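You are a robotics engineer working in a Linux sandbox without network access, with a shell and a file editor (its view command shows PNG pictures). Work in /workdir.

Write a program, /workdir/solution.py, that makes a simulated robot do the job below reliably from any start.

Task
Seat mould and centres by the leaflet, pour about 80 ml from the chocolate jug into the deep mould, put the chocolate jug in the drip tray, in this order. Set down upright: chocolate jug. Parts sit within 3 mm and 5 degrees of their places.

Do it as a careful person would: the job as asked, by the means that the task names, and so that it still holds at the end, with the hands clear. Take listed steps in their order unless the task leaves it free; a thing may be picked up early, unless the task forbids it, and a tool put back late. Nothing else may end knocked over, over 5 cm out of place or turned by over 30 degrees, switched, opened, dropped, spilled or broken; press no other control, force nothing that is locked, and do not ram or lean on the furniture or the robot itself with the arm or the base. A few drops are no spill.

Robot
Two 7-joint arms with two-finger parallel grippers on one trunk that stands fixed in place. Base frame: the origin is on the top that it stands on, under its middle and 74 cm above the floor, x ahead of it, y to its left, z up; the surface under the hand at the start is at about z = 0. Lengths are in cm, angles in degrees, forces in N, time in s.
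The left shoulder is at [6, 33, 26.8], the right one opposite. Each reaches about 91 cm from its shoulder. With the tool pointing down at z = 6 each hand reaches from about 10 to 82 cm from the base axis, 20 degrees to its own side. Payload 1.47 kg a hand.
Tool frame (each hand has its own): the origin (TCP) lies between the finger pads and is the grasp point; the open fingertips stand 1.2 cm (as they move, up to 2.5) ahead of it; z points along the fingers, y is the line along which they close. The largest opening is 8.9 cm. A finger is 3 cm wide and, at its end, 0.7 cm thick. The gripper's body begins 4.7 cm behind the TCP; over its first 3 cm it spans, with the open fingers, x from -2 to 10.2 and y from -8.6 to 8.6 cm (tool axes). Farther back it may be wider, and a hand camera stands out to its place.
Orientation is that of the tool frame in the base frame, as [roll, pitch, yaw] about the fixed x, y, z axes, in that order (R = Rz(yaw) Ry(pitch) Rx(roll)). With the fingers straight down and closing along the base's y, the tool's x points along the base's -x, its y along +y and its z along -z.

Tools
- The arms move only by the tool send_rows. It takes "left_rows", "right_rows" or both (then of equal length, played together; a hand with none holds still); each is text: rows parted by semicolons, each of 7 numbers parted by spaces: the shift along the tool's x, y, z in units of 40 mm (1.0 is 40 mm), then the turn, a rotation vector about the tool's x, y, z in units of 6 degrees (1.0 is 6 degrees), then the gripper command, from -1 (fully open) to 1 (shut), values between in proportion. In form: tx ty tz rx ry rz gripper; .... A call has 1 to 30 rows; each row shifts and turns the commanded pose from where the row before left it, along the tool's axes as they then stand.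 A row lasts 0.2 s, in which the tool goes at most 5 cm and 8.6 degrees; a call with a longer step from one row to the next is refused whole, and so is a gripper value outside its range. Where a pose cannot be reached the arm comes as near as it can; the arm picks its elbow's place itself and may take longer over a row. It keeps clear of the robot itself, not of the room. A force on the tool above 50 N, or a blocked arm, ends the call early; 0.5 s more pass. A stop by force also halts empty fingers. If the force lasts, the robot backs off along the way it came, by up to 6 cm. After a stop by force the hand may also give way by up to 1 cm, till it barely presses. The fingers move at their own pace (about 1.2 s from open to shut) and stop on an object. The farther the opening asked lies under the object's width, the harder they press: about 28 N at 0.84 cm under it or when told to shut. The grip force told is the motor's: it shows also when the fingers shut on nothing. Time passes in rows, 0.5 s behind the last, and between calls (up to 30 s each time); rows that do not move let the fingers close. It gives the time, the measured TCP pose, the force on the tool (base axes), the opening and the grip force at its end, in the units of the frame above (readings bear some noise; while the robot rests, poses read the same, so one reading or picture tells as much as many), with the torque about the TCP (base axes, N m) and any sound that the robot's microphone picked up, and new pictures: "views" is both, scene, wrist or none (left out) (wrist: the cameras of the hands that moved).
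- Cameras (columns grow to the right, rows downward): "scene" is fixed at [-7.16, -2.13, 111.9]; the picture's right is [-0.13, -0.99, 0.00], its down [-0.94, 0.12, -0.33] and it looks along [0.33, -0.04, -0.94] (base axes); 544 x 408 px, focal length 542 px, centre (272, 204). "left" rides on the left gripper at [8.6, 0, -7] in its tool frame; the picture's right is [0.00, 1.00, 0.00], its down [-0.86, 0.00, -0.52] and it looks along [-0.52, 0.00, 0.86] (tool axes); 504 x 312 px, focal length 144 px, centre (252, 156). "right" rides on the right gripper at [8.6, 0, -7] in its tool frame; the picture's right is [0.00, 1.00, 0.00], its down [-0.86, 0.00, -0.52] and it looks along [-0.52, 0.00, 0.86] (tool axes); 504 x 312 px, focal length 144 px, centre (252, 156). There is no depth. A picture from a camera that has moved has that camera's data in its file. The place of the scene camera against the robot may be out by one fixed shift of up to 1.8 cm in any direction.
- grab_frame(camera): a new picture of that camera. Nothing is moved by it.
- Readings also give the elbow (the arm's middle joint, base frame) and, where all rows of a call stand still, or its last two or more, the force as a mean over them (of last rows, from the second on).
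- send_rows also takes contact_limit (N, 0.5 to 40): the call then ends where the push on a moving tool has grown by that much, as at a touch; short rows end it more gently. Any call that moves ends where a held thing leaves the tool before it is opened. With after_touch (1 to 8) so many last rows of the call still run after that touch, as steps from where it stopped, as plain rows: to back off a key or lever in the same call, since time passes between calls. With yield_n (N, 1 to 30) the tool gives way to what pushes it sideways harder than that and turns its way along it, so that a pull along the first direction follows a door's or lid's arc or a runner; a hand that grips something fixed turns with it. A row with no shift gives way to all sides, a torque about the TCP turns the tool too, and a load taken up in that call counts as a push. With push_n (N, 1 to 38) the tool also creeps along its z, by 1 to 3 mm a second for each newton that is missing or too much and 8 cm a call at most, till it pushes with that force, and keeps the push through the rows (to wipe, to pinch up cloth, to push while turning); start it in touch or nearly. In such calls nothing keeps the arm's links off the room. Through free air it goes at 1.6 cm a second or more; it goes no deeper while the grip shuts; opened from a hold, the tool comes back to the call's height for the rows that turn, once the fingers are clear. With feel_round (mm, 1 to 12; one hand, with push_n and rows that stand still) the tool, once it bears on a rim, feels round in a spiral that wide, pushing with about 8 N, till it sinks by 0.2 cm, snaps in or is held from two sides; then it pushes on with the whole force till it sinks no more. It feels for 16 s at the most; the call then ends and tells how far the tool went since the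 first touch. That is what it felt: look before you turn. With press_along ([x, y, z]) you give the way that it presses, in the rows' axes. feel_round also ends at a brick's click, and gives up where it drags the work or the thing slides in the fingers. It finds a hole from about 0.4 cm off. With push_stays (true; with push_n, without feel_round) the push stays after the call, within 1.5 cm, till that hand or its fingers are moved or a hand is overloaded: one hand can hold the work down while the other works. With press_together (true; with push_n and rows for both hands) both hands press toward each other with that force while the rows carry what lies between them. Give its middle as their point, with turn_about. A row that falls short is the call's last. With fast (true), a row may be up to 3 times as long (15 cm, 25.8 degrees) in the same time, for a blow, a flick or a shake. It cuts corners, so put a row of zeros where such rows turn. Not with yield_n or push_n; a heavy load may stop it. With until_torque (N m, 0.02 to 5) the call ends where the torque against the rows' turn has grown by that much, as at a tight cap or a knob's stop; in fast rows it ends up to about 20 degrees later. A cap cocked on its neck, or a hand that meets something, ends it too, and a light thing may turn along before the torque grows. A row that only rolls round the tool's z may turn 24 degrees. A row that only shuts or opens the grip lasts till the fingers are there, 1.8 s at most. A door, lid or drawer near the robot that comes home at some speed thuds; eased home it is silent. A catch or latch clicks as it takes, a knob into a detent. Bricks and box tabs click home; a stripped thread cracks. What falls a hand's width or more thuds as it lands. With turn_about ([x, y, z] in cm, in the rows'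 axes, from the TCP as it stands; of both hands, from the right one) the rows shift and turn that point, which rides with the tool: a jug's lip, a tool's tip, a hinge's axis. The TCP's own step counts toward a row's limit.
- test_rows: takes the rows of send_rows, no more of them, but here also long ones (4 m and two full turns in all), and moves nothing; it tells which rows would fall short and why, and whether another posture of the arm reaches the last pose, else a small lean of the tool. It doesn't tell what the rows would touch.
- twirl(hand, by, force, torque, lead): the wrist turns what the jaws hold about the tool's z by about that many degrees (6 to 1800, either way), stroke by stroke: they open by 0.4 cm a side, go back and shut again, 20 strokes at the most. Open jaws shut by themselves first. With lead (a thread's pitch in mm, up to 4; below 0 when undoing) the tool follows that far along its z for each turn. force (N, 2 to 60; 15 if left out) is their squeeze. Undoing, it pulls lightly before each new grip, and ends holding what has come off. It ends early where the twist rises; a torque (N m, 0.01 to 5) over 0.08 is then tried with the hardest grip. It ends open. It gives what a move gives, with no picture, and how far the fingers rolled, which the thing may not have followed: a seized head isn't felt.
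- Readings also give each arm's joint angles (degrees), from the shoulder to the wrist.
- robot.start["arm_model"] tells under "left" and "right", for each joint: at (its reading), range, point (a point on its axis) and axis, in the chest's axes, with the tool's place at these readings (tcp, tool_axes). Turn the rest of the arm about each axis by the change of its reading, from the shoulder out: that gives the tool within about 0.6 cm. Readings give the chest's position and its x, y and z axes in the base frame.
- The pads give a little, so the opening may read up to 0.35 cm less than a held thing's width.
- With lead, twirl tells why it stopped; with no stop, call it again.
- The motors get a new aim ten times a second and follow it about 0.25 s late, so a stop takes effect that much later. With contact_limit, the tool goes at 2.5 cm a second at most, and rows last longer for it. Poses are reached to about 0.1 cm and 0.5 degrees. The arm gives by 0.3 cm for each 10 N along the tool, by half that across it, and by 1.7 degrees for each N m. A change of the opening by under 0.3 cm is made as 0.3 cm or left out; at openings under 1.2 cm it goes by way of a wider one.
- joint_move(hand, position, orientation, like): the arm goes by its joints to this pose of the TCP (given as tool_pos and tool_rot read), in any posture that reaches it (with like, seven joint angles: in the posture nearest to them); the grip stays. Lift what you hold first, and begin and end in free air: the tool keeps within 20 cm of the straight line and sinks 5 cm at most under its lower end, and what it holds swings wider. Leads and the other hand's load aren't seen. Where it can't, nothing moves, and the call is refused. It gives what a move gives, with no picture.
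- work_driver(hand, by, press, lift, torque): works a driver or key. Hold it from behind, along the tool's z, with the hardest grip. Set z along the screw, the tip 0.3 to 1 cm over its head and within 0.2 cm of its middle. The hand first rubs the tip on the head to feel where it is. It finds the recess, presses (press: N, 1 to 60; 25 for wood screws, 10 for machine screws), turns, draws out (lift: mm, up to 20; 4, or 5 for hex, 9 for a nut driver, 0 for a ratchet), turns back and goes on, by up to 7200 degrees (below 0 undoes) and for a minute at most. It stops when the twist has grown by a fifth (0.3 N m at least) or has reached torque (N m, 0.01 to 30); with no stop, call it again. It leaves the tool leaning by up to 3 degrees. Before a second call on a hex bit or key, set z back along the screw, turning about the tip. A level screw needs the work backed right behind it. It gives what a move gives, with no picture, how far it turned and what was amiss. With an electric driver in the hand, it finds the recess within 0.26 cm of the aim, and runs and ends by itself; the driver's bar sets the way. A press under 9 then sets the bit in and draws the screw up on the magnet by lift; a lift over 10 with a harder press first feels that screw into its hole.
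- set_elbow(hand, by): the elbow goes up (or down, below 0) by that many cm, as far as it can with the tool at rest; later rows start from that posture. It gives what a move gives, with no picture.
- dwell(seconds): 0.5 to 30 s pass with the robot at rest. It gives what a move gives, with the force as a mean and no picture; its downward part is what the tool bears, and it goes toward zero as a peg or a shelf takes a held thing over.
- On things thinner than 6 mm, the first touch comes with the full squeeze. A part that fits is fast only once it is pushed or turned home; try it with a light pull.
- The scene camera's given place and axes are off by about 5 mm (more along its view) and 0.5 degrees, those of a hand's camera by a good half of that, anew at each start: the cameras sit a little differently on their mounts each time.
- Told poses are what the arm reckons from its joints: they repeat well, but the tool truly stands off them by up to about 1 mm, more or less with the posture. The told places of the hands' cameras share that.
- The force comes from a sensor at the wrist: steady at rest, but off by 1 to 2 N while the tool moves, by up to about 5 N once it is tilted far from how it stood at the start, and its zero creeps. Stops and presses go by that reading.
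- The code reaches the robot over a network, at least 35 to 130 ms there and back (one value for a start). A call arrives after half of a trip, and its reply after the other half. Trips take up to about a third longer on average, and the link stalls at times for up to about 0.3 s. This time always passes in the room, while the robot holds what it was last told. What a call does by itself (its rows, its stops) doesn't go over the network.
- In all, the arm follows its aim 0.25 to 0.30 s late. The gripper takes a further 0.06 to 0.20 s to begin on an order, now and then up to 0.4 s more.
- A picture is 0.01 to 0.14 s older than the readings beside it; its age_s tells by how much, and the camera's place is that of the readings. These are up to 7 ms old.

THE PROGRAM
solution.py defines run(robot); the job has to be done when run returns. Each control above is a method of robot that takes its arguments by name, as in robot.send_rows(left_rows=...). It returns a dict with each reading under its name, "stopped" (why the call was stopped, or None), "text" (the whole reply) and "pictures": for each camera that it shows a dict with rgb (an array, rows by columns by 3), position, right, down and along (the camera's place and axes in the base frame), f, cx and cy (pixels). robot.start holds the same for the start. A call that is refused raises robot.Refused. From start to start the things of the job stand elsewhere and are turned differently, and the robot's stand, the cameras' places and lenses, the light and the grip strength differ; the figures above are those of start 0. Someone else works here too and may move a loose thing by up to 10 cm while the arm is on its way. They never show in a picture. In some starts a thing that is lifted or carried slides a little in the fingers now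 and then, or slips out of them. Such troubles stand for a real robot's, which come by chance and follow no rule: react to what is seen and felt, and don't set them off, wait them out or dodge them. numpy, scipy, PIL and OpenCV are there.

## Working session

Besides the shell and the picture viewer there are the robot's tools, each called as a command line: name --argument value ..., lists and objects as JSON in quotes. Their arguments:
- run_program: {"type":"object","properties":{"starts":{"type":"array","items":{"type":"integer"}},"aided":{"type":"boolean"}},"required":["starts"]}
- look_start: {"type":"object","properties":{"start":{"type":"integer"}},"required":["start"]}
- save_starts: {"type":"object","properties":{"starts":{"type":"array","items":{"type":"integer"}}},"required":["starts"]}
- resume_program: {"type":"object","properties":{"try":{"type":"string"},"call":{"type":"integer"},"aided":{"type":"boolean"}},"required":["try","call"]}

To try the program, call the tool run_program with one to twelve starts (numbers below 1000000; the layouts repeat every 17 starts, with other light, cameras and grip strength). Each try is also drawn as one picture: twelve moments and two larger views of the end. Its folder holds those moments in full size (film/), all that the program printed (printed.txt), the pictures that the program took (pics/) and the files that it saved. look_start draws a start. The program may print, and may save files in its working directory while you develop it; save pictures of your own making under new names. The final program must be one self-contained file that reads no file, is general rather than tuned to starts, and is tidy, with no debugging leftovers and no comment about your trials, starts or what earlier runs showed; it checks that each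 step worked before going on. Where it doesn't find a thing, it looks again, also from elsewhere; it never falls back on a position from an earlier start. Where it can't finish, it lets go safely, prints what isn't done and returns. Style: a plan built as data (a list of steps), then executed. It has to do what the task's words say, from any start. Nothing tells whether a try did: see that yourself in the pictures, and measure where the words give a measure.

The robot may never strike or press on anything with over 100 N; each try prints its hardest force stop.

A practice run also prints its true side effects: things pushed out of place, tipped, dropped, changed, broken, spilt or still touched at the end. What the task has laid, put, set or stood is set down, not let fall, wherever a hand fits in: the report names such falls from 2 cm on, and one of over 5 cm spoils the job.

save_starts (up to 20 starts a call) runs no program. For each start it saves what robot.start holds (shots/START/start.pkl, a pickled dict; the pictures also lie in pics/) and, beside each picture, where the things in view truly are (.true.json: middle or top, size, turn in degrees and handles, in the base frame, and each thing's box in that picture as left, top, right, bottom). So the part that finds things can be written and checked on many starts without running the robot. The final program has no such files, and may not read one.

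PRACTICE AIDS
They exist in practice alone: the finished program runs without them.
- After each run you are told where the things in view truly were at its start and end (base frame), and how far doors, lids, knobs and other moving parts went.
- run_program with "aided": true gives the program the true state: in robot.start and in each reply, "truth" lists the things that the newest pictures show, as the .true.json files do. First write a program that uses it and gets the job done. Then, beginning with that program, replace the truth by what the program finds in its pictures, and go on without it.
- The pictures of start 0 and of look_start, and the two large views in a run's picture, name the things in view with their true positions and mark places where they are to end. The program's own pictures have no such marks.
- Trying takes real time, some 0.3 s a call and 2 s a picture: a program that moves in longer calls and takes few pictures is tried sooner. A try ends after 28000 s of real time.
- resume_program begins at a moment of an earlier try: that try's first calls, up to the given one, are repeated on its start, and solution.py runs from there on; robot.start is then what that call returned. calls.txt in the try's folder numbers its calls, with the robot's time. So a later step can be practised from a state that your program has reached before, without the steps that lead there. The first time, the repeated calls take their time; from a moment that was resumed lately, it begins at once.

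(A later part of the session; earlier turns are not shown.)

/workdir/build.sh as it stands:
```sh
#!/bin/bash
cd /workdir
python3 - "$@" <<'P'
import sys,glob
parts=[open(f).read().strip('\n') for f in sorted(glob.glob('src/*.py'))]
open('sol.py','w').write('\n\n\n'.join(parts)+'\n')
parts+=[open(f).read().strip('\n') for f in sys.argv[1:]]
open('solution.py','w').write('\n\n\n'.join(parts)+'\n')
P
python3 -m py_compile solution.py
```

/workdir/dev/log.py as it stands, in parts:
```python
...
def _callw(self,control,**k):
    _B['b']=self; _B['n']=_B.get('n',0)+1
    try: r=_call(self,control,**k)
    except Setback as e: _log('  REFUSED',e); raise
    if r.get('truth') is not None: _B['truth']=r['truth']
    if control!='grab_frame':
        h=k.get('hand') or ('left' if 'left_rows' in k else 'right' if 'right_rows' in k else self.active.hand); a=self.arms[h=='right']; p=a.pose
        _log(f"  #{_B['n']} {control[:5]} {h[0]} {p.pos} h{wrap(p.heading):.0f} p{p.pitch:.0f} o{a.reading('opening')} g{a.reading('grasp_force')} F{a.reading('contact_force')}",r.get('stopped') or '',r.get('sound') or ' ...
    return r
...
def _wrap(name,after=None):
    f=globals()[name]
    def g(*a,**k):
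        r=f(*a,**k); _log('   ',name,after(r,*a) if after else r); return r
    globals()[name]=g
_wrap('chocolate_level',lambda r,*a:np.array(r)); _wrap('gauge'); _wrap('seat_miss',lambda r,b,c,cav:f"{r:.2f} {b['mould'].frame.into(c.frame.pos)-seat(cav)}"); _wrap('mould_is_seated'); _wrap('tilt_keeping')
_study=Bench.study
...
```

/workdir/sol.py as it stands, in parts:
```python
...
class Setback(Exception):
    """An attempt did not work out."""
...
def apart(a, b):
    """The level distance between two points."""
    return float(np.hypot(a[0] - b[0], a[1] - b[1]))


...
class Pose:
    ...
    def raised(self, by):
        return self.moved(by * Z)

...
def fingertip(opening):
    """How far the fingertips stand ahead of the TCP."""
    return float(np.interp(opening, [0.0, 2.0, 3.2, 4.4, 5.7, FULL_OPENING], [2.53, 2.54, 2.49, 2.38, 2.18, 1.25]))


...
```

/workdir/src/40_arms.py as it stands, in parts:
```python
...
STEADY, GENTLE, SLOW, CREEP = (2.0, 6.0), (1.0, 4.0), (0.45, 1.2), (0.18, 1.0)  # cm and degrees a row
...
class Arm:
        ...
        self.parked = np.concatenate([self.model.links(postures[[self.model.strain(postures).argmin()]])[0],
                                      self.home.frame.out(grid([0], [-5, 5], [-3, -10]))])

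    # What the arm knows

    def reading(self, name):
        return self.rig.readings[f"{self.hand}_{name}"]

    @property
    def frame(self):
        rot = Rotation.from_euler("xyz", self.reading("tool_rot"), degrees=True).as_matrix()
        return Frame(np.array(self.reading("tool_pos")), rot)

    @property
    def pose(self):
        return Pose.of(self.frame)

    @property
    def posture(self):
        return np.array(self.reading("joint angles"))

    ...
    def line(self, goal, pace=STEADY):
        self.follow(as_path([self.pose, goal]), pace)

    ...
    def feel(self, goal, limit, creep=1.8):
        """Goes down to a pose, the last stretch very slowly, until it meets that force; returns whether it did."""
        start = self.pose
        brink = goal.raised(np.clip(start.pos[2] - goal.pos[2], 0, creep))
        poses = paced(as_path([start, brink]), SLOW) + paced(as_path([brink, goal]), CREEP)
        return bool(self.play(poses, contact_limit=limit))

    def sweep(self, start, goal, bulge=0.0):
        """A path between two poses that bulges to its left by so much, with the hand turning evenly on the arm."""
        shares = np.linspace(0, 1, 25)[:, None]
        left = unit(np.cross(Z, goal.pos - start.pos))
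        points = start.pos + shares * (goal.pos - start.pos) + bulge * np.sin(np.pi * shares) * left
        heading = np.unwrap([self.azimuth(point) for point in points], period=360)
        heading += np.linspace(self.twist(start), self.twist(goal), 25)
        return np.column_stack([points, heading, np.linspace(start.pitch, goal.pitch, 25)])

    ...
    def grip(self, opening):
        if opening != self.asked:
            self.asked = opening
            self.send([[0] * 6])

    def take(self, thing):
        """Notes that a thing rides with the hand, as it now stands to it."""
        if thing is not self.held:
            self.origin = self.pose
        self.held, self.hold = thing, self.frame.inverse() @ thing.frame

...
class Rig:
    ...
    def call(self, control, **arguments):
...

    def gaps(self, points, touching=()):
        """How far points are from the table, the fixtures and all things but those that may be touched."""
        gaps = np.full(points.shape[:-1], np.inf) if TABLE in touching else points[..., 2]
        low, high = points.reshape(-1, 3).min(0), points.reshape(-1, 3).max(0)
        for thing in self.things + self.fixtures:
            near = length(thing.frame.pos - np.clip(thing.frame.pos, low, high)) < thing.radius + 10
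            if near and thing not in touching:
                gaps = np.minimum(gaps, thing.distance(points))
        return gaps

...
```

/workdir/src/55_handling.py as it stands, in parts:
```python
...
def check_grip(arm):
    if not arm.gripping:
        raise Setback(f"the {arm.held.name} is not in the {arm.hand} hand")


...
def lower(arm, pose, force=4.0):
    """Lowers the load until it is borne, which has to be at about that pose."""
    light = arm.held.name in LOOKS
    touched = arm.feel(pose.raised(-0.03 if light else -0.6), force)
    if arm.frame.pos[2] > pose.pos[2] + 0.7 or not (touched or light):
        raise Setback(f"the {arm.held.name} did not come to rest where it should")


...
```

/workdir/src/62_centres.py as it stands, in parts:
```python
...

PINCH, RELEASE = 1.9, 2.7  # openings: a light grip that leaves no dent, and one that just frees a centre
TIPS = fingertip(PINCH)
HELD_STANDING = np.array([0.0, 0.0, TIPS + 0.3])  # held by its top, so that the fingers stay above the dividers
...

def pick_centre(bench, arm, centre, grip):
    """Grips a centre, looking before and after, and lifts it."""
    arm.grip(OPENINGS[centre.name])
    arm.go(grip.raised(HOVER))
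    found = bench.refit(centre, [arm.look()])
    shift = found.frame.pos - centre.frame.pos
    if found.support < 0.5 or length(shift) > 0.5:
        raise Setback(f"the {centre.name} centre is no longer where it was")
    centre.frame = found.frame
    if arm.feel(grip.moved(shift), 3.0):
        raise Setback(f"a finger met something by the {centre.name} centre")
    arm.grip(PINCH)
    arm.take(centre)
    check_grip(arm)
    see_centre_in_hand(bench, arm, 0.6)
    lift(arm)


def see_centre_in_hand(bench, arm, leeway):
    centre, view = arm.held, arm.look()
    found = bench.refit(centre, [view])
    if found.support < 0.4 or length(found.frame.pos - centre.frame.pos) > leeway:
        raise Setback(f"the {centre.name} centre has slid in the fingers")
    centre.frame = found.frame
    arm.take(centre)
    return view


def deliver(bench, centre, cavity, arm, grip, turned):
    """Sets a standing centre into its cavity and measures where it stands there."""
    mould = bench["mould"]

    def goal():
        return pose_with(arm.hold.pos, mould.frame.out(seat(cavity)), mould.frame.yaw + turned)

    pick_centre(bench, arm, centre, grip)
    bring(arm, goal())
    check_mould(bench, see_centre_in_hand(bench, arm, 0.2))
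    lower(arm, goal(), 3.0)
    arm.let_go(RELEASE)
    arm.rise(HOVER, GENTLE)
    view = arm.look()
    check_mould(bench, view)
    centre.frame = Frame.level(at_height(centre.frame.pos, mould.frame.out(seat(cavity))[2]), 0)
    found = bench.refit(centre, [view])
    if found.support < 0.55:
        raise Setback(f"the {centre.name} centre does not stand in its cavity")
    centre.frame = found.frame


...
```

resume_program --try "017_start204" --call 83

```text
start 204: the program ran to its end; ended at 273 s after 110 calls; force stops 0; side effects: none; picture: runs/019_start204/film.png
truly, at the start (base frame, cm): steel carrier middle [20.7, -8.2, 0.7], turned 9.0 degrees; deep mould middle [46.6, -37.2, 3.0], turned -82.0 degrees; marshmallow centre middle [24.6, 34.8, 1.0], turned -32.0 degrees; biscuit centre middle [42.3, 38.3, 1.3], turned -122.0 degrees; marzipan centre middle [49.6, 38.6, 1.0], turned 179.0 degrees; biscuit centre middle [43.8, 28.7, 1.8], turned 21.0 degrees; marzipan centre middle [52.6, 26.8, 1.8], turned 75.0 degrees; marshmallow centre middle [35.1, 28.6, 1.0], turned -89.0 degrees; marshmallow centre middle [23.2, 10.4, 1.0], turned -125.0 degrees; marzipan centre middle [49.8, 22.5, 1.8], turned 76.0 degrees; biscuit centre middle [42.9, 23.7, 1.8], turned 46.0 degrees; marzipan centre middle [40.9, 2.8, 1.0], turned 42.0 degrees; biscuit centre middle [50.2, 9.4, 1.0], turned 78.0 degrees; marshmallow centre middle [18.5, 11.3, 1.0], turned -159.0 degrees; chocolate jug middle [26.2, -27.4, 4.3], turned -128.0 degrees; drip tray top [26.7, -43.1, 0.4], turned -73.0 degrees
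truly, at the end (base frame, cm): steel carrier middle [20.7, -8.2, 0.7], turned 9.0 degrees; deep mould middle [20.6, -8.1, 1.5], turned 9.0 degrees; marshmallow centre middle [24.6, 34.8, 1.0], turned -32.0 degrees; biscuit centre middle [42.3, 38.3, 1.3], turned -122.0 degrees; marzipan centre middle [49.6, 38.6, 1.0], turned 179.0 degrees; biscuit centre middle [43.8, 28.7, 1.8], turned 21.0 degrees; marzipan centre middle [52.6, 26.8, 1.8], turned 75.0 degrees; marshmallow centre middle [35.1, 28.6, 1.0], turned -89.0 degrees; marshmallow centre middle [14.4, -12.7, 1.9], turned -170.0 degrees; marzipan centre middle [49.8, 22.5, 1.8], turned 76.0 degrees; biscuit centre middle [42.9, 23.7, 1.8], turned 46.0 degrees; marzipan centre middle [40.9, 2.8, 1.0], turned 42.0 degrees; biscuit centre middle [50.2, 9.4, 1.0], turned 78.0 degrees; marshmallow centre middle [18.5, 11.3, 1.0], turned -160.0 degrees; chocolate jug middle [26.2, -27.4, 4.3], turned -128.0 degrees; drip tray top [26.7, -43.1, 0.4], turned -73.0 degrees
['stopped', 't', 'left_tool_pos', 'left_tool_rot', 'left_contact_force', 'left_wrist_torque', 'left_opening', 'left_grasp_force', 'left_joint angles', 'left_elbow', 'right_tool_pos', 'right_tool_rot', 'right_contact_force', 'right_wrist_torque', 'right_opening', 'right_grasp_force', 'right_joint angles', 'right_elbow', "right joints allow a turn about the tool's z of", 'chest position', 'chest axes', 'pictures', 'arm_model']
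two steps 2.27/0.1 1.96/1.4 1.96/1.3 | 2.31/0.0 1.89/0.1! 1.92/0.5 | 2.31/0.1 1.92/0.3 1.92/0.1 | 2.31/0.0 1.92/0.0 1.92/0.1 | 2.31/0.0 1.92/0.0 1.92/0.1 | 2.31/0.0 1.92/0.0 1.92/0.1 |
free 3.4>1.92/0.0@1.30 3.6>1.92/0.0@1.30 3.8>1.92/0.1@1.30 4.0>1.92/0.1@1.30 4.2>1.92/0.0@1.30 4.4>1.92/0.2@1.20 4.6>1.92/0.0@0.80 4.8>1.92/0.1@1.30 5.0>1.92/0.1@1.30 5.2>1.92/0.1@1.30 5.4>1.92/0.1@0.80 5.6>1.92/0.0@1.30 5.8>1.92/0.0@1.30 6.0>1.89/0.1@1.30 6.2>1.92/0.1@1.20 6.4>1.89/0.1@1.30 6.6>1.92/0.0@1.30 6.8>1.92/0.1@1.30 7.0>1.92/0.0@1.30 7.2>1.96/0.0@1.30 7.4>3.52/1.5@0.70 7.6>1.92/0.0@1.30 7.8>1.89/0.0@1.30 8.0>1.92/0.1@1.20 8.2>1.89/0.0@1.20 8.4>1.92/0.1@1.30 8.6>1.92/0.1@1.30 8.8>1.89/0.2@1.30
```

```bash
cd /workdir && cat > solution.py <<'E'
import numpy as np
def run(robot):
    H='right'
    def rows(os,dz=0):
        return robot.send_rows(**{H+'_rows':'; '.join(f'0 0 {dz/4} 0 0 0 {1-2*o/8.89:.5f}' for o in os)})
    def s(r): return f"{r[H+'_opening']:.2f}/{r[H+'_grasp_force']:.1f}"+('!' if r['stopped'] else '')
    rot=robot.start['right_tool_rot']
    for name,p in (('marzipan',(40.9,2.8)),('biscuit',(50.2,9.4))):
        rows([3.4]*5,-1.0)
        robot.joint_move(hand=H,position=[*p,8.85],orientation=rot)
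        rows([3.4]*10,0.5)
        t=[]
        for o in [1.9]*14+[1.85]*4+[1.8]*4+[1.9]*2:
            r=rows([o]); t.append(f'{o}:'+s(r)+' '+s(robot.dwell(seconds=0.7))+' |'); rows([3.4])
        print(name,*t)
E
```

```text
(no output)
```

resume_program --try "017_start204" --call 83

```text
start 204: the program ran to its end; ended at 333 s after 150 calls; force stops 0; side effects: none; picture: runs/020_start204/film.png
truly, at the start (base frame, cm): steel carrier middle [20.7, -8.2, 0.7], turned 9.0 degrees; deep mould middle [46.6, -37.2, 3.0], turned -82.0 degrees; marshmallow centre middle [24.6, 34.8, 1.0], turned -32.0 degrees; biscuit centre middle [42.3, 38.3, 1.3], turned -122.0 degrees; marzipan centre middle [49.6, 38.6, 1.0], turned 179.0 degrees; biscuit centre middle [43.8, 28.7, 1.8], turned 21.0 degrees; marzipan centre middle [52.6, 26.8, 1.8], turned 75.0 degrees; marshmallow centre middle [35.1, 28.6, 1.0], turned -89.0 degrees; marshmallow centre middle [23.2, 10.4, 1.0], turned -125.0 degrees; marzipan centre middle [49.8, 22.5, 1.8], turned 76.0 degrees; biscuit centre middle [42.9, 23.7, 1.8], turned 46.0 degrees; marzipan centre middle [40.9, 2.8, 1.0], turned 42.0 degrees; biscuit centre middle [50.2, 9.4, 1.0], turned 78.0 degrees; marshmallow centre middle [18.5, 11.3, 1.0], turned -159.0 degrees; chocolate jug middle [26.2, -27.4, 4.3], turned -128.0 degrees; drip tray top [26.7, -43.1, 0.4], turned -73.0 degrees
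truly, at the end (base frame, cm): steel carrier middle [20.7, -8.2, 0.7], turned 9.0 degrees; deep mould middle [20.6, -8.1, 1.5], turned 9.0 degrees; marshmallow centre middle [24.6, 34.8, 1.0], turned -32.0 degrees; biscuit centre middle [42.3, 38.3, 1.3], turned -122.0 degrees; marzipan centre middle [49.6, 38.6, 1.0], turned 179.0 degrees; biscuit centre middle [43.8, 28.7, 1.8], turned 21.0 degrees; marzipan centre middle [52.6, 26.8, 1.8], turned 75.0 degrees; marshmallow centre middle [35.1, 28.6, 1.0], turned -89.0 degrees; marshmallow centre middle [14.4, -12.7, 1.9], turned -170.0 degrees; marzipan centre middle [49.8, 22.5, 1.8], turned 76.0 degrees; biscuit centre middle [42.9, 23.7, 1.8], turned 46.0 degrees; marzipan centre middle [40.9, 2.8, 1.0], turned 37.0 degrees; biscuit centre middle [50.2, 9.4, 1.0], turned 81.0 degrees; marshmallow centre middle [18.5, 11.3, 1.0], turned -159.0 degrees; chocolate jug middle [26.2, -27.4, 4.3], turned -128.0 degrees; drip tray top [26.7, -43.1, 0.4], turned -73.0 degrees
marzipan 1.9:2.00/2.4 2.00/2.9 | 1.9:2.00/2.2 2.00/2.8 | 1.9:2.00/2.9 2.00/2.9 | 1.9:2.00/2.8 2.00/2.9 | 1.9:2.00/2.3 2.00/2.6 | 1.9:2.00/2.5 2.00/2.2 | 1.9:2.00/2.4 2.00/2.8 | 1.9:2.00/2.7 2.00/2.7 | 1.9:2.00/3.0 2.00/2.9 | 1.9:2.00/2.8 2.00/2.6 | 1.9:2.00/2.1 2.00/3.1 | 1.9:2.00/2.8 2.00/2.9 | 1.9:2.00/2.8 2.00/3.0 | 1.9:2.00/2.9 2.00/2.7 | 1.85:1.96/0.1 1.85/1.2 | 1.85:1.89/0.8 1.89/1.3 | 1.85:1.89/0.6 1.89/0.2 | 1.85:1.89/0.1 1.89/0.1 | 1.8:1.85/1.4 1.85/1.4 | 1.8:1.89/0.8 1.89/0.2 | 1.8:1.85/1.4 1.85/1.9 | 1.8:1.85/0.9 1.85/1.0 | 1.9:1.89/0.7 1.89/0.4 | 1.9:1.89/0.4 1.89/0.3 |
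biscuit 1.9:2.08/3.9 2.08/3.7 | 1.9:2.04/9.4 2.08/3.4 | 1.9:2.08/3.8 2.08/3.8 | 1.9:2.08/3.4 2.08/3.7 | 1.9:2.04/10.6 2.08/3.6 | 1.9:2.08/3.6 2.08/3.8 | 1.9:2.08/4.0 2.08/3.9 | 1.9:2.08/3.4 2.08/3.7 | 1.9:2.08/4.1 2.08/3.6 | 1.9:2.08/3.7 2.08/3.6 | 1.9:2.08/4.3 2.08/4.2 | 1.9:2.08/4.2 2.08/3.7 | 1.9:2.04/10.0 2.08/3.7 | 1.9:2.08/3.9 2.08/4.0 | 1.85:2.04/4.8 2.04/4.9 | 1.85:2.04/6.6 2.04/7.1 | 1.85:2.04/6.8 2.04/6.6 | 1.85:2.04/6.9 2.04/7.1 | 1.8:2.04/7.9 2.04/7.6 | 1.8:2.04/8.1 2.04/8.0 | 1.8:2.04/8.3 2.04/7.8 | 1.8:2.04/7.8 2.04/7.3 | 1.9:2.04/3.8 2.04/3.7 | 1.9:2.04/3.9 2.04/3.3 |
```

```bash
cd /workdir
python3 - <<'E'
import re
def sub(f,a,b,n=1):
    s=open(f).read(); assert s.count(a)>=1,(f,a); open(f,'w').write(s.replace(a,b) if n==0 else s.replace(a,b,n))
sub('src/40_arms.py','''    @property
    def gripping(self):
        return self.reading("opening") > 1.2 and self.reading("grasp_force") > 0.4

''','')
sub('src/40_arms.py','''    def take(self, thing):''','''    def squeeze(self):
        """The grip force; a small one is read several times."""
        forces = [self.reading("grasp_force")]
        while np.mean(forces) < 1.2 and len(forces) < 3:
            self.rig.dwell(0.5)
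            forces.append(self.reading("grasp_force"))
        return np.mean(forces)

    def is_gripping(self):
        return self.reading("opening") > 1.2 and self.squeeze() > 0.35

    def take(self, thing):''')
sub('src/40_arms.py','''    def gaps(self, points''','''    def dwell(self, seconds):
        self.call("dwell", seconds=seconds)

    def gaps(self, points''')
sub('src/40_arms.py','''    def sweep(self''','''    def settle(self, goal):
        """Makes up for what the arm has missed a pose by."""
        for _ in range(3):
            if apart(self.frame.pos, goal.pos) > 0.04:
                self.line(goal, CREEP)

    def sweep(self''')
sub('src/55_handling.py','arm.gripping','arm.is_gripping()',0)
s=open('src/64_jug.py').read(); s=re.sub(r'bench\.call\("dwell", seconds=([\d.]+)\)',r'bench.dwell(\1)',s); open('src/64_jug.py','w').write(s)
sub('src/62_centres.py','''PINCH, RELEASE = 1.9, 2.7  # openings: a light grip that leaves no dent, and one that just frees a centre
TIPS = fingertip(PINCH)''','''PINCHES = (1.9, 1.8, 1.7, 1.6, 1.5)  # openings for a light grip; a soft centre may need a narrower one
RELEASE = 2.7  # an opening that just frees a centre
TIPS = fingertip(PINCHES[0])''')
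sub('src/62_centres.py','''def pick_centre(''','''def pinch(bench, arm, centre):
    """Closes the fingers on a centre no farther than it takes to hold it."""
    for opening in PINCHES:
        arm.grip(opening)
        bench.dwell(0.5)
        if arm.squeeze() > 0.85:
            arm.take(centre)
            return
        arm.grip(RELEASE)
    raise Setback(f"the {centre.name} centre is not between the fingers")


def pick_centre(''')
sub('src/62_centres.py','''    arm.grip(PINCH)
    arm.take(centre)
    check_grip(arm)
''','''    pinch(bench, arm, centre)
''')
sub('src/62_centres.py','found.support < 0.4 or','found.support < 0.25 or')
sub('src/62_centres.py','''    lower(arm, goal(), 3.0)
''','''    if arm.feel(goal().raised(0.35), 3.0, 1.2):
        raise Setback(f"the {centre.name} centre met something above its cavity")
    arm.settle(goal().raised(0.35))
    lower(arm, goal(), 3.0)
''')
E
cat > /tmp/ed.py <<'E'
def sub(f,a,b,n=1):
    f='/workdir/'+(f if '/' in f else 'src/'+f)
    s=open(f).read(); assert s.count(a)>=1,(f,a); assert n==0 or s.count(a)==1,('many',f,a); open(f,'w').write(s.replace(a,b))
E
cp /tmp/ed.py dev/ed.py
./py - <<'E'
from ed import sub
sub('dev/log.py',"_wrap('chocolate_level'","_wrap('pinch',lambda r,b,a,c:f\"{c.name} {a.asked} {a.reading('grasp_force')}\"); _wrap('chocolate_level'")
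sub('dev/log.py',"_sys._getframe(3).f_code.co_name if control=='send_rows' else ''","'<'.join(_sys._getframe(i).f_code.co_name for i in (3,4,5)) if control=='send_rows' else ''")
sub('dev/log.py',"r.get('stopped') or ''","(r.get('stopped') or '').replace('the force on the tool changed by as much as was asked','TOUCH').split(';')[0]")
E
./build.sh dev/log.py
```

```text
(no output)
```

run_program --starts '[204,205]' --aided true

```text
start 204: the program ran to its end; ended at 330 s after 227 calls; force stops 0; side effects: centre marshmallow broken; picture: runs/021_start204/film.png
truly, at the start (base frame, cm): steel carrier middle [20.7, -8.2, 0.7], turned 9.0 degrees; deep mould middle [46.6, -37.2, 3.0], turned -82.0 degrees; marshmallow centre middle [24.6, 34.8, 1.0], turned -32.0 degrees; biscuit centre middle [42.3, 38.3, 1.3], turned -122.0 degrees; marzipan centre middle [49.6, 38.6, 1.0], turned 179.0 degrees; biscuit centre middle [43.8, 28.7, 1.8], turned 21.0 degrees; marzipan centre middle [52.6, 26.8, 1.8], turned 75.0 degrees; marshmallow centre middle [35.1, 28.6, 1.0], turned -89.0 degrees; marshmallow centre middle [23.2, 10.4, 1.0], turned -125.0 degrees; marzipan centre middle [49.8, 22.5, 1.8], turned 76.0 degrees; biscuit centre middle [42.9, 23.7, 1.8], turned 46.0 degrees; marzipan centre middle [40.9, 2.8, 1.0], turned 42.0 degrees; biscuit centre middle [50.2, 9.4, 1.0], turned 78.0 degrees; marshmallow centre middle [18.5, 11.3, 1.0], turned -159.0 degrees; chocolate jug middle [26.2, -27.4, 4.3], turned -128.0 degrees; drip tray top [26.7, -43.1, 0.4], turned -73.0 degrees
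truly, at the end (base frame, cm): steel carrier middle [20.7, -8.2, 0.7], turned 9.0 degrees; deep mould middle [20.7, -8.1, 1.5], turned 9.0 degrees; marshmallow centre middle [24.6, 34.8, 1.0], turned -32.0 degrees; biscuit centre middle [42.3, 38.3, 1.3], turned -122.0 degrees; marzipan centre middle [49.6, 38.6, 1.0], turned 179.0 degrees; biscuit centre middle [43.8, 28.7, 1.8], turned 21.0 degrees; marzipan centre middle [52.6, 26.8, 1.8], turned 75.0 degrees; marshmallow centre middle [35.1, 28.6, 1.0], turned -89.0 degrees; marshmallow centre middle [24.0, 6.0, 1.0], turned -135.0 degrees; marzipan centre middle [49.8, 22.5, 1.8], turned 76.0 degrees; biscuit centre middle [42.9, 23.7, 1.8], turned 46.0 degrees; marzipan centre middle [40.9, 2.8, 1.0], turned 42.0 degrees; biscuit centre middle [50.2, 9.4, 1.0], turned 78.0 degrees; marshmallow centre middle [18.5, 11.3, 1.0], turned -159.0 degrees; chocolate jug middle [26.2, -27.4, 4.3], turned -128.0 degrees; drip tray top [26.7, -43.1, 0.4], turned -73.0 degrees
seat a marshmallow centre in row 1, place 4: the marshmallow centre cannot be gripped where it is
seat a marshmallow centre in row 1, place 4: the marshmallow centre cannot be gripped where it is
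seat a marshmallow centre in row 1, place 4: the marshmallow is not in the left hand
seat a marshmallow centre in row 1, place 4: the marshmallow centre is not between the fingers
seat a marshmallow centre in row 1, place 4: the right arm did not get through: it fell short
seat a marshmallow centre in row 1, place 4: the right arm did not get through: it fell short
seat a marshmallow centre in row 1, place 4: the right arm did not get through: it fell short
seat a marshmallow centre in row 1, place 4: the right arm did not get through: it fell short
Not done: seat a marshmallow centre in row 1, place 4; seat a marshmallow centre in row 2, place 2; seat a marshmallow centre in row 2, place 3; seat a marshmallow centre in row 3, place 1; seat a biscuit centre in row 1, place 1; seat a biscuit centre in row 1, place 3; seat a biscuit centre in row 3, place 2; seat a biscuit centre in row 3, place 4; seat a marzipan centre in row 1, place 2; seat a marzipan centre in row 2, place 1; seat a marzipan centre in row 2, place 4; seat a marzipan centre in row 3, place 3; check that all centres are seated; pour 80 ml into the mould; stand the jug in the drip tray
real 310 cpu 18 pics 48

start 205: the program ran to its end; ended at 127 s after 63 calls; force stops 0; side effects: none; picture: runs/021_start205/film.png
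truly, at the start (base frame, cm): steel carrier middle [27.9, -8.6, 0.7], turned 170.0 degrees; deep mould middle [48.8, -34.0, 3.0], turned -89.0 degrees; marshmallow centre middle [22.6, 33.9, 1.8], turned -74.0 degrees; biscuit centre middle [27.6, 35.3, 1.8], turned -74.0 degrees; marzipan centre middle [34.6, 43.0, 1.0], turned 10.0 degrees; biscuit centre middle [32.7, 31.0, 1.8], turned -95.0 degrees; marzipan centre middle [60.2, 20.2, 1.0], turned 32.0 degrees; marshmallow centre middle [24.1, 28.9, 1.8], turned -74.0 degrees; marshmallow centre middle [25.5, 23.9, 1.8], turned -74.0 degrees; marzipan centre middle [36.7, 27.7, 1.8], turned 47.0 degrees; biscuit centre middle [31.2, 21.6, 1.8], turned 42.0 degrees; marzipan centre middle [46.3, -1.0, 1.0], turned -177.0 degrees; biscuit centre middle [42.7, 10.5, 1.0], turned 117.0 degrees; marshmallow centre middle [26.2, 16.0, 1.8], turned 142.0 degrees; chocolate jug middle [35.2, -27.1, 4.3], turned -128.0 degrees; drip tray top [27.5, -47.9, 0.4], turned -114.0 degrees
truly, at the end (base frame, cm): steel carrier middle [27.9, -8.6, 0.7], turned 170.0 degrees; deep mould middle [48.8, -34.0, 3.0], turned -89.0 degrees; marshmallow centre middle [22.6, 33.9, 1.8], turned -74.0 degrees; biscuit centre middle [27.6, 35.3, 1.8], turned -74.0 degrees; marzipan centre middle [34.6, 43.0, 1.0], turned 10.0 degrees; biscuit centre middle [32.7, 31.0, 1.8], turned -95.0 degrees; marzipan centre middle [60.2, 20.2, 1.0], turned 32.0 degrees; marshmallow centre middle [24.1, 28.9, 1.8], turned -74.0 degrees; marshmallow centre middle [25.5, 23.9, 1.8], turned -74.0 degrees; marzipan centre middle [36.7, 27.7, 1.8], turned 47.0 degrees; biscuit centre middle [31.2, 21.6, 1.8], turned 42.0 degrees; marzipan centre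 middle [46.3, -1.0, 1.0], turned -177.0 degrees; biscuit centre middle [42.7, 10.5, 1.0], turned 117.0 degrees; marshmallow centre middle [26.2, 16.0, 1.8], turned 142.0 degrees; chocolate jug middle [35.2, -27.1, 4.3], turned -128.0 degrees; drip tray top [27.5, -47.9, 0.4], turned -114.0 degrees
seat the mould on the carrier: the right arm finds no clear way to [ 49. -32.  10.]
seat the mould on the carrier: the right arm finds no clear way to [ 49. -36.  10.]
seat the mould on the carrier: the right arm finds no clear way to [ 49. -32.  10.]
seat the mould on the carrier: the right arm finds no clear way to [ 49. -36.  10.]
seat the mould on the carrier: the right arm finds no clear way to [ 49. -32.  10.]
seat the mould on the carrier: the right arm finds no clear way to [ 49. -32.  10.]
take the hands clear: the right arm finds no clear way to [ 48. -33.  37.]
take the hands clear: the right arm finds no clear way to [ 48. -33.  37.]
take the hands clear: the right arm finds no clear way to [ 48. -33.  37.]
take the hands clear: the right arm finds no clear way to [ 48. -33.  37.]
Not done: seat the mould on the carrier; seat a marshmallow centre in row 1, place 4; seat a marshmallow centre in row 2, place 2; seat a marshmallow centre in row 2, place 3; seat a marshmallow centre in row 3, place 1; seat a biscuit centre in row 1, place 1; seat a biscuit centre in row 1, place 3; seat a biscuit centre in row 3, place 2; seat a biscuit centre in row 3, place 4; seat a marzipan centre in row 1, place 2; seat a marzipan centre in row 2, place 1; seat a marzipan centre in row 2, place 4; seat a marzipan centre in row 3, place 3; check that all centres are seated; pour 80 ml into the mould; stand the jug in the drip tray; take the hands clear
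real 127 cpu 33 pics 29
```

```bash
cd /workdir && cut -c1-190 runs/021_start204/log.txt | sed -n '/STEP seat a marsh/,$p' | head -150
```

```text
  96.0 STEP seat a marshmallow centre in row 1, place 4 (call 59)
  98.9   #60 joint l [48.04 32.91 37.01] h-0 p10 o8.88 g0.0 F[0.8, 0.0, 0.0]   
 100.9   #61 joint r [20.61  3.56  9.6 ] h68 p10 o5.56 g0.0 F[0.6, 0.4, 0.6]   
 100.9   #62 look 22 observe<study<_studyw
 100.9     fit standing centre [22] s1.00/24 [23.18 10.5   1.  ] y0.0 t0.0 moved[0.   0.03 0.  ] true [23.2 10.4  1. ] y-125.0 t0 d[-0.02  0.1 ]
 100.9     studied marshmallow [23.18 10.5   1.  ] tilt 0 axis 0 true [23.2 10.4  1. ] y-125.0 t0 d[-0.02  0.1 ] 12
 104.2   #63 send_ l [48.04 33.02 37.01] h-0 p10 o3.45 g0.1 F[0.7, 0.3, -0.5]   grip<pick_centre<deliver
 106.0   #64 joint r [ 48.02 -33.12  37.01] h-0 p10 o5.56 g0.0 F[-0.4, 0.1, 0.4]   
 107.7   #65 joint l [23.09 10.52  7.77] h-36 p0 o3.45 g0.0 F[0.3, 0.0, -0.5]   
 107.7   #66 look 23 pick_centre<deliver<seat_centre
 107.7     fit standing centre [23] s0.98/49 [23.2  10.45  1.  ] y0.0 t0.0 moved[ 0.02 -0.05  0.  ] true [23.2 10.4  1. ] y-125.0 t0 d[-0.    0.05]
 111.7   #67 send_ l [23.27 10.45  3.94] h-36 p-0 o3.41 g0.0 F[0.4, -0.4, -0.4]   play<feel<pick_centre
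 113.7   #68 send_ l [23.27 10.44  3.94] h-36 p-0 o1.92 g0.1 F[0.4, -0.2, -0.3] stopped in row 1 (left hand): the held thing left the tool  grip<pinch<g
 114.8   #69 dwell l [23.27 10.44  3.94] h-36 p-0 o1.92 g0.1 F[0.4, -0.4, -0.5]   
 115.8   #70 dwell l [23.27 10.44  3.94] h-36 p-0 o1.92 g0.1 F[0.2, -0.5, -0.5]   
 116.8   #71 dwell l [23.27 10.44  3.94] h-36 p-0 o1.92 g0.1 F[0.2, -0.2, -0.5]   
 118.0   #72 send_ l [23.27 10.44  3.94] h-36 p-0 o2.72 g0.1 F[0.2, -0.5, -0.5]   grip<pinch<g
 119.0   #73 send_ l [23.27 10.44  3.94] h-36 p-0 o1.85 g0.1 F[0.4, -0.3, -0.3]   grip<pinch<g
 120.0   #74 dwell l [23.27 10.44  3.94] h-36 p-0 o1.85 g0.2 F[0.4, -0.3, -0.4]   
 121.0   #75 dwell l [23.27 10.44  3.94] h-36 p-0 o1.85 g0.1 F[0.2, -0.5, -0.3]   
 122.1   #76 dwell l [23.27 10.44  3.94] h-36 p-0 o1.85 g0.0 F[0.3, -0.4, -0.5]   
 123.2   #77 send_ l [23.27 10.44  3.94] h-36 p-0 o2.72 g0.0 F[0.2, -0.4, -0.4]   grip<pinch<g
 124.2   #78 send_ l [23.27 10.44  3.93] h-36 p-0 o1.64 g10.0 F[0.1, -0.3, -0.7]   grip<pinch<g
 125.2   #79 dwell l [23.26 10.44  3.93] h-36 p-0 o1.72 g0.9 F[0.2, -0.3, -0.6]   
 126.3   #80 dwell l [23.26 10.44  3.93] h-36 p-0 o1.72 g0.9 F[0.2, -0.4, -0.4]   
 127.3   #81 dwell l [23.27 10.44  3.93] h-36 p-0 o1.72 g0.4 F[0.3, -0.1, -0.4]   
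 128.5   #82 send_ l [23.27 10.44  3.92] h-36 p-0 o2.72 g0.1 F[0.2, -0.3, -0.4]   grip<pinch<g
 129.8   #83 send_ l [23.26 10.44  3.92] h-36 p-0 o1.56 g3.3 F[0.2, -0.2, -0.4]   grip<pinch<g
 130.9   #84 dwell l [23.26 10.44  3.92] h-36 p-0 o1.56 g3.2 F[0.3, 0.0, -0.4]   
 130.9     pinch marshmallow 1.6 3.2
 130.9   #85 look 24 see_centre_in_hand<pick_centre<deliver
 130.9     fit standing centre [24] s0.56/13 [23.24 10.57  1.  ] y-0.0 t0.0 moved[0.04 0.12 0.  ] true [23.2 10.5  1. ] y-125.0 t0 d[0.04 0.07]
 132.7   #86 send_ l [23.25 10.44  8.16] h-36 p-0 o1.56 g3.3 F[0.2, 0.0, -0.5]   play<follow<line
 136.1   #87 send_ l [ 14.36 -12.82   8.14] h-81 p-0 o1.56 g3.7 F[0.5, -0.4, -0.6]   play<follow<carry
 136.1   #88 look 25 see_centre_in_hand<deliver<seat_centre
 136.1     fit standing centre [25] s0.76/12 [ 14.59 -12.68   5.22] y-44.7 t0.4 moved[0.17 0.03 0.  ] true [ 14.4 -12.7   5.2] y-169.0 t0 d[0.19 0.02]
 136.1     fit mould [25] s0.96/149 [20.7  -8.04  0.55] y-171.0 t0.0 moved[0.04 0.03 0.  ] true [20.7 -8.1  1.5] y9.0 t0 d[0.   0.06]
 139.2   #89 send_ l [ 14.22 -12.79   5.2 ] h-81 p0 o1.56 g2.9 F[0.0, -0.1, -0.7]   play<feel<deliver
 140.7   #90 send_ l [ 14.21 -12.79   4.82] h-81 p0 o1.56 g3.6 F[0.3, 0.3, -0.4]   play<feel<lower
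 141.7   #91 send_ l [ 14.21 -12.79   4.81] h-81 p0 o2.72 g0.0 F[0.4, 0.3, -0.6]   grip<let_go<deliver
 143.4   #92 send_ l [ 14.21 -12.77   8.86] h-81 p0 o2.72 g0.0 F[0.3, 0.2, -0.5]   play<follow<line
 143.4   #93 look 26 deliver<seat_centre<carry_out
 143.4     fit mould [26] s0.98/164 [20.72 -8.08  0.55] y-171.1 t0.0 moved[ 0.02 -0.05  0.  ] true [20.7 -8.1  1.5] y9.0 t0 d[0.02 0.02]
 143.4     fit standing centre [26] s0.83/32 [ 14.24 -12.72   1.9 ] y0.0 t0.0 moved[-0.22 -0.06  0.  ] true [ 14.2 -12.7   1.9] y-169.0 t0 d[ 0.04 -0.02]
 143.4     seat_miss 0.22 [ 0.22 -0.01  0.  ]
 143.4 SETBACK the marshmallow centre cannot be gripped where it is
 145.9   #94 joint l [12.97 -5.58 10.54] h-80 p10 o2.72 g0.1 F[0.2, -0.4, -0.5]   
 145.9   #95 look 27 observe<study<_studyw
 145.9     fit standing centre [27] s0.77/24 [ 14.24 -12.67   1.9 ] y0.0 t0.0 moved[0.07 0.04 0.  ] true [ 14.2 -12.7   1.9] y-169.0 t0 d[0.04 0.03]
 149.5   #96 joint l [21.33 -6.54  6.61] h-139 p30 o2.72 g0.1 F[0.3, 0.5, -1.2]   
 149.5   #97 look 28 observe<study<_studyw
 150.6   #98 joint l [20.14 -5.43  6.57] h-129 p30 o2.72 g0.0 F[-0.1, 0.8, -1.3]   
 150.6   #99 look 29 observe<study<_studyw
 150.6     studied marshmallow [ 14.4  -12.61   1.96] tilt 12 axis -157 true [ 14.2 -12.7   1.9] y-169.0 t0 d[0.2  0.09] 12
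 150.6 SETBACK the marshmallow centre cannot be gripped where it is
 154.8   #100 joint l [13.15 -5.51 10.6 ] h-80 p10 o2.72 g0.1 F[0.0, 0.3, -0.1]   
 154.8   #101 look 30 observe<study<_studyw
 154.8     fit standing centre [30] s0.75/24 [ 14.26 -12.7    1.9 ] y0.0 t0.0 moved[0.12 0.02 0.  ] true [ 14.2 -12.7   1.9] y-169.0 t0 d[ 0.06 -0.  ]
 158.2   #102 joint l [19.65 -5.05  6.53] h-126 p30 o2.72 g0.0 F[-0.1, 0.7, -0.9]   
 158.2   #103 look 31 observe<study<_studyw
 159.7   #104 joint l [20.87 -6.17  6.56] h-136 p30 o2.72 g0.1 F[0.2, 0.7, -1.4]   
 159.7   #105 look 32 observe<study<_studyw
 159.7     studied marshmallow [ 14.43 -12.64   1.99] tilt 14 axis -166 true [ 14.2 -12.7   1.9] y-169.0 t0 d[0.23 0.06] 12
 161.9   #106 send_ l [20.85 -6.17  6.56] h-136 p30 o3.45 g0.2 F[0.3, 0.7, -1.2]   grip<pick_centre<restage
 165.1   #107 joint l [ 14.4  -12.61   8.82] h-76 p0 o3.45 g0.1 F[0.5, 0.6, -0.3]   
 165.1   #108 look 33 pick_centre<restage<seat_centre
 165.1     fit centre [33] s0.71/34 [ 14.42 -12.72   1.99] y-165.8 t14.4 moved[-0.02 -0.08  0.  ] true [ 14.2 -12.7   1.9] y-169.0 t0 d[ 0.22 -0.02]
 169.2   #109 send_ l [ 14.43 -12.71   4.95] h-76 p-0 o3.45 g0.0 F[-0.1, 0.1, -0.5]   play<feel<pick_centre
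 170.4   #110 send_ l [ 14.43 -12.71   4.95] h-76 p-0 o1.92 g0.1 F[-0.1, 0.3, -0.6]   grip<pinch<g
 171.4   #111 dwell l [ 14.43 -12.72   4.95] h-76 p-0 o1.92 g0.1 F[0.1, 0.4, -0.6]   
 172.4   #112 dwell l [ 14.43 -12.72   4.95] h-76 p-0 o1.92 g0.0 F[0.1, 0.1, -0.6]   
 173.5   #113 dwell l [ 14.43 -12.72   4.95] h-76 p-0 o1.92 g0.0 F[0.0, 0.3, -0.5]   
 174.4   #114 send_ l [ 14.43 -12.71   4.95] h-76 p-0 o2.72 g0.0 F[0.1, 0.3, -0.4]   grip<pinch<g
 175.6   #115 send_ l [ 14.43 -12.71   4.94] h-76 p-0 o1.85 g0.0 F[0.2, 0.2, -0.6]   grip<pinch<g
 176.6   #116 dwell l [ 14.43 -12.71   4.94] h-76 p-0 o1.85 g0.1 F[0.1, 0.2, -0.7]   
 177.7   #117 dwell l [ 14.43 -12.71   4.94] h-76 p-0 o1.85 g0.1 F[0.1, 0.2, -0.6]   
 178.7   #118 dwell l [ 14.43 -12.71   4.94] h-76 p-0 o1.85 g0.0 F[0.2, 0.3, -0.4]   
 179.7   #119 send_ l [ 14.43 -12.71   4.94] h-76 p-0 o2.72 g0.1 F[0.2, 0.3, -0.6]   grip<pinch<g
 180.8   #120 send_ l [ 14.43 -12.71   4.93] h-76 p-0 o1.76 g0.1 F[0.4, 0.4, -0.4]   grip<pinch<g
 181.9   #121 dwell l [ 14.43 -12.71   4.93] h-76 p-0 o1.76 g0.3 F[0.2, 0.1, -0.5]   
 182.9   #122 dwell l [ 14.43 -12.71   4.93] h-76 p-0 o1.76 g0.8 F[0.3, 0.2, -0.6]   
 184.0   #123 dwell l [ 14.43 -12.71   4.93] h-76 p-0 o1.76 g0.5 F[0.2, 0.3, -0.6]   
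 184.9   #124 send_ l [ 14.43 -12.71   4.93] h-76 p-0 o2.76 g0.1 F[0.3, 0.2, -0.6]   grip<pinch<g
 186.1   #125 send_ l [ 14.44 -12.74   5.03] h-76 p-0 o1.64 g2.1 F[0.6, 0.0, -0.5]   grip<pinch<g
 187.1   #126 dwell l [ 14.44 -12.74   5.02] h-76 p-0 o1.64 g1.5 F[0.7, -0.2, -0.4]   
 187.1     pinch marshmallow 1.6 1.5
 187.1   #127 look 34 see_centre_in_hand<pick_centre<restage
 187.1     fit centre [34] s0.43/8 [ 14.52 -12.79   1.99] y-165.8 t14.4 moved[ 0.1  -0.07  0.  ] true [ 14.5 -12.7   1.9] y-170.0 t3 d[ 0.02 -0.09]
 188.8   #128 send_ l [ 14.45 -12.72   8.41] h-76 p-0 o1.56 g0.0 F[0.1, 0.5, -0.8]   play<follow<line
 189.8   #129 dwell l [ 14.45 -12.72   8.39] h-76 p-0 o1.56 g0.1 F[0.5, 0.4, -0.7]   
 190.9   #130 dwell l [ 14.45 -12.72   8.4 ] h-76 p-0 o1.56 g0.1 F[0.3, 0.4, -0.6]   
 190.9 SETBACK the marshmallow is not in the left hand
 191.9   #131 dwell l [ 14.45 -12.72   8.4 ] h-76 p-0 o1.56 g0.0 F[0.4, 0.4, -0.6]   
 192.9   #132 dwell l [ 14.45 -12.72   8.4 ] h-76 p-0 o1.56 g0.1 F[0.2, 0.4, -0.8]   
 194.0   #133 dwell l [ 14.45 -12.72   8.4 ] h-76 p-0 o1.56 g0.0 F[0.3, 0.3, -0.8]   
 195.0   #134 dwell l [ 14.45 -12.72   8.4 ] h-76 p-0 o1.56 g0.1 F[0.5, 0.5, -0.5]   
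 196.2   #135 send_ l [ 14.45 -12.72   8.4 ] h-76 p-0 o3.35 g0.0 F[0.4, 0.6, -0.7]   grip<let_go<recover
 197.6   #136 joint l [13.18 -5.63 10.53] h-79 p10 o3.35 g0.0 F[0.3, 0.4, -0.6]   
 197.6   #137 look 35 observe<study<_studyw
 197.6     fit standing centre [35] s0.81/24 [ 14.96 -12.55   1.9 ] y0.0 t0.0 moved[-0.02 -0.    0.  ] true [ 15.  -12.5   1.9] y-175.0 t0 d[-0.04 -0.05]
 200.3   #138 joint l [18.17  0.86  8.9 ] h-103 p45 o3.35 g0.2 F[0.0, -0.1, -2.2]   
 200.3   #139 look 36 observe<study<_studyw
 201.4   #140 joint l [18.21  0.84 10.04] h-103 p45 o3.35 g0.0 F[0.4, 0.3, -1.4]   
 204.7   #141 joint l [21.42 -5.72 10.03] h-133 p30 o3.35 g0.0 F[0.3, 0.5, -0.9]   
 205.6   #142 joint l [21.44 -5.72  6.54] h-133 p30 o3.35 g0.0 F[0.3, 0.3, -1.3]   
 205.6   #143 look 37 observe<study<_studyw
 205.6     studied marshmallow [ 15.24 -12.55   1.92] tilt 17 axis 179 true [ 15.  -12.5   1.9] y-175.0 t0 d[ 0.24 -0.05] 12
 209.9   #144 joint l [ 15.23 -12.5    8.84] h-91 p0 o3.35 g0.0 F[0.3, 0.7, -1.0]   
 209.9   #145 look 38 pick_centre<restage<seat_centre
 209.9     fit centre [38] s0.67/34 [ 15.19 -12.6    1.92] y179.4 t16.7 moved[-0.05 -0.05  0.  ] true [ 15.  -12.5   1.9] y-175.0 t0 d[ 0.19 -0.1 ]
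 213.9   #146 send_ l [ 15.22 -12.63   4.79] h-91 p0 o3.35 g0.1 F[0.3, 0.0, -0.6]   play<feel<pick_centre
 215.1   #147 send_ l [ 15.25 -12.65   4.8 ] h-91 p-0 o1.96 g0.0 F[0.4, 0.2, -0.6]   grip<pinch<g
 216.1   #148 dwell l [ 15.25 -12.65   4.8 ] h-91 p-0 o1.96 g0.1 F[0.3, -0.1, -0.5]   
 217.2   #149 dwell l [ 15.25 -12.65   4.8 ] h-91 p-0 o1.96 g0.0 F[0.5, 0.3, -0.4]   
 218.2   #150 dwell l [ 15.25 -12.65   4.8 ] h-91 p-0 o1.96 g0.1 F[0.4, 0.1, -0.5]   
 219.2   #151 send_ l [ 15.25 -12.65   4.79] h-91 p-0 o2.76 g0.0 F[0.2, -0.1, -0.5]   grip<pinch<g
 220.3   #152 send_ l [ 15.25 -12.65   4.79] h-91 p-0 o1.76 g0.1 F[0.2, 0.1, -0.4]   grip<pinch<g
 221.4   #153 dwell l [ 15.25 -12.65   4.79] h-91 p-0 o1.76 g0.1 F[0.4, 0.2, -0.5]   
 222.4   #154 dwell l [ 15.25 -12.65   4.79] h-91 p-0 o1.76 g0.1 F[0.5, 0.0, -0.5]   
 223.5   #155 dwell l [ 15.25 -12.65   4.79] h-91 p-0 o1.76 g0.0 F[0.2, 0.1, -0.5]   
 224.4   #156 send_ l [ 15.25 -12.65   4.78] h-91 p-0 o2.76 g0.2 F[0.0, 0.0, -0.4]   grip<pinch<g
 225.4   #157 send_ l [ 15.25 -12.65   4.78] h-91 p-0 o1.68 g0.8 F[0.2, 0.0, -0.2]   grip<pinch<g
 226.4   #158 dwell l [ 15.25 -12.65   4.78] h-91 p-0 o1.68 g1.0 F[0.2, -0.1, -0.3]   
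 227.5   #159 dwell l [ 15.25 -12.65   4.78] h-91 p-0 o1.68 g0.7 F[0.2, 0.0, -0.3]   
 228.5   #160 dwell l [ 15.25 -12.65   4.78] h-91 p-0 o1.68 g1.3 F[0.2, -0.1, -0.4]   
 228.5     pinch marshmallow 1.7 1.3
 228.5   #161 look 39 see_centre_in_hand<pick_centre<restage
 228.5     fit centre [39] s0.53/8 [ 15.32 -12.62   1.92] y179.4 t16.7 moved[ 0.13 -0.02  0.  ] true [ 15.2 -12.6   1.9] y-171.0 t2 d[ 0.12 -0.02]
 230.2   #162 send_ l [ 15.18 -12.61   8.32] h-91 p-0 o1.68 g0.5 F[0.4, 0.2, -0.7]   play<follow<line
 231.2   #163 dwell l [ 15.18 -12.61   8.3 ] h-91 p-0 o1.68 g0.8 F[0.5, 0.3, -0.4]   
 232.2   #164 dwell l [ 15.19 -12.61   8.3 ] h-91 p-0 o1.68 g0.4 F[0.7, 0.2, -0.6]   
 235.2   #165 send_ l [23.95  5.99  8.32] h-56 p-0 o1.68 g0.3 F[0.1, 0.3, -0.5]   play<follow<carry
 236.3   #166 dwell l [23.94  6.    8.31] h-56 p-0 o1.68 g0.5 F[0.2, 0.4, -0.7]   
 237.3   #167 dwell l [23.94  6.    8.31] h-56 p-0 o1.68 g0.3 F[0.3, 0.3, -0.7]   
 241.5   #168 send_ l [24.02  5.93  4.09] h-56 p0 o1.68 g0.7 F[-0.1, 0.3, -0.6]   play<feel<lower
 242.6   #169 send_ l [24.02  5.93  4.09] h-56 p0 o3.35 g0.0 F[0.0, 0.1, -0.7]   grip<let_go<set_down
 244.0   #170 send_ l [24.    6.    6.16] h-56 p0 o3.35 g0.0 F[0.5, 0.6, -0.4]   play<follow<line
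 246.8   #171 joint l [48.01 32.97 36.98] h0 p10 o3.35 g0.1 F[0.5, 0.3, -0.5]   
 248.6   #172 joint r [21.06 -0.6   9.82] h65 p10 o5.6 g0.1 F[0.2, 0.0, 0.3]   
 248.6   #173 look 40 observe<study<_studyw
 248.6     fit standing centre [40] s0.73/24 [23.87  5.95  1.  ] y0.0 t0.0 moved[-0.08 -0.04  0.  ] true [24.  6.  1.] y-135.0 t0 d[-0.13 -0.05]
 248.6     studied marshmallow [23.87  5.95  1.  ] tilt 0 axis 0 true [24.  6.  1.] y-135.0 t0 d[-0.13 -0.05] 12
 248.6     seat_miss 20.91 [-12.17 -16.98  -0.9 ]
 251.2   #174 joint r [ 48.04 -33.17  37.05] h-0 p10 o5.56 g0.1 F[-0.5, -0.3, -0.1]   
 253.6   #175 joint l [23.87  5.98  7.86] h-51 p0 o3.35 g0.1 F[0.2, 0.4, -0.4]   
 253.6   #176 look 41 pick_centre<deliver<seat_centre
 253.6     fit standing centre [41] s0.68/49 [24.02  6.03  1.  ] y0.0 t0.0 moved[0.15 0.08 0.  ] true [24.  6.  1.] y-135.0 t0 d[0.02 0.03]
 257.6   #177 send_ l [24.08  6.01  3.87] h-51 p-0 o3.35 g0.0 F[0.6, 0.5, -0.3]   play<feel<pick_centre
 258.8   #178 send_ l [24.08  6.01  3.87] h-51 p-0 o1.89 g0.1 F[0.4, 0.5, -0.2]   grip<pinch<g
 259.8   #179 dwell l [24.08  6.01  3.87] h-51 p-0 o1.89 g0.0 F[0.6, 0.6, -0.4]   
```

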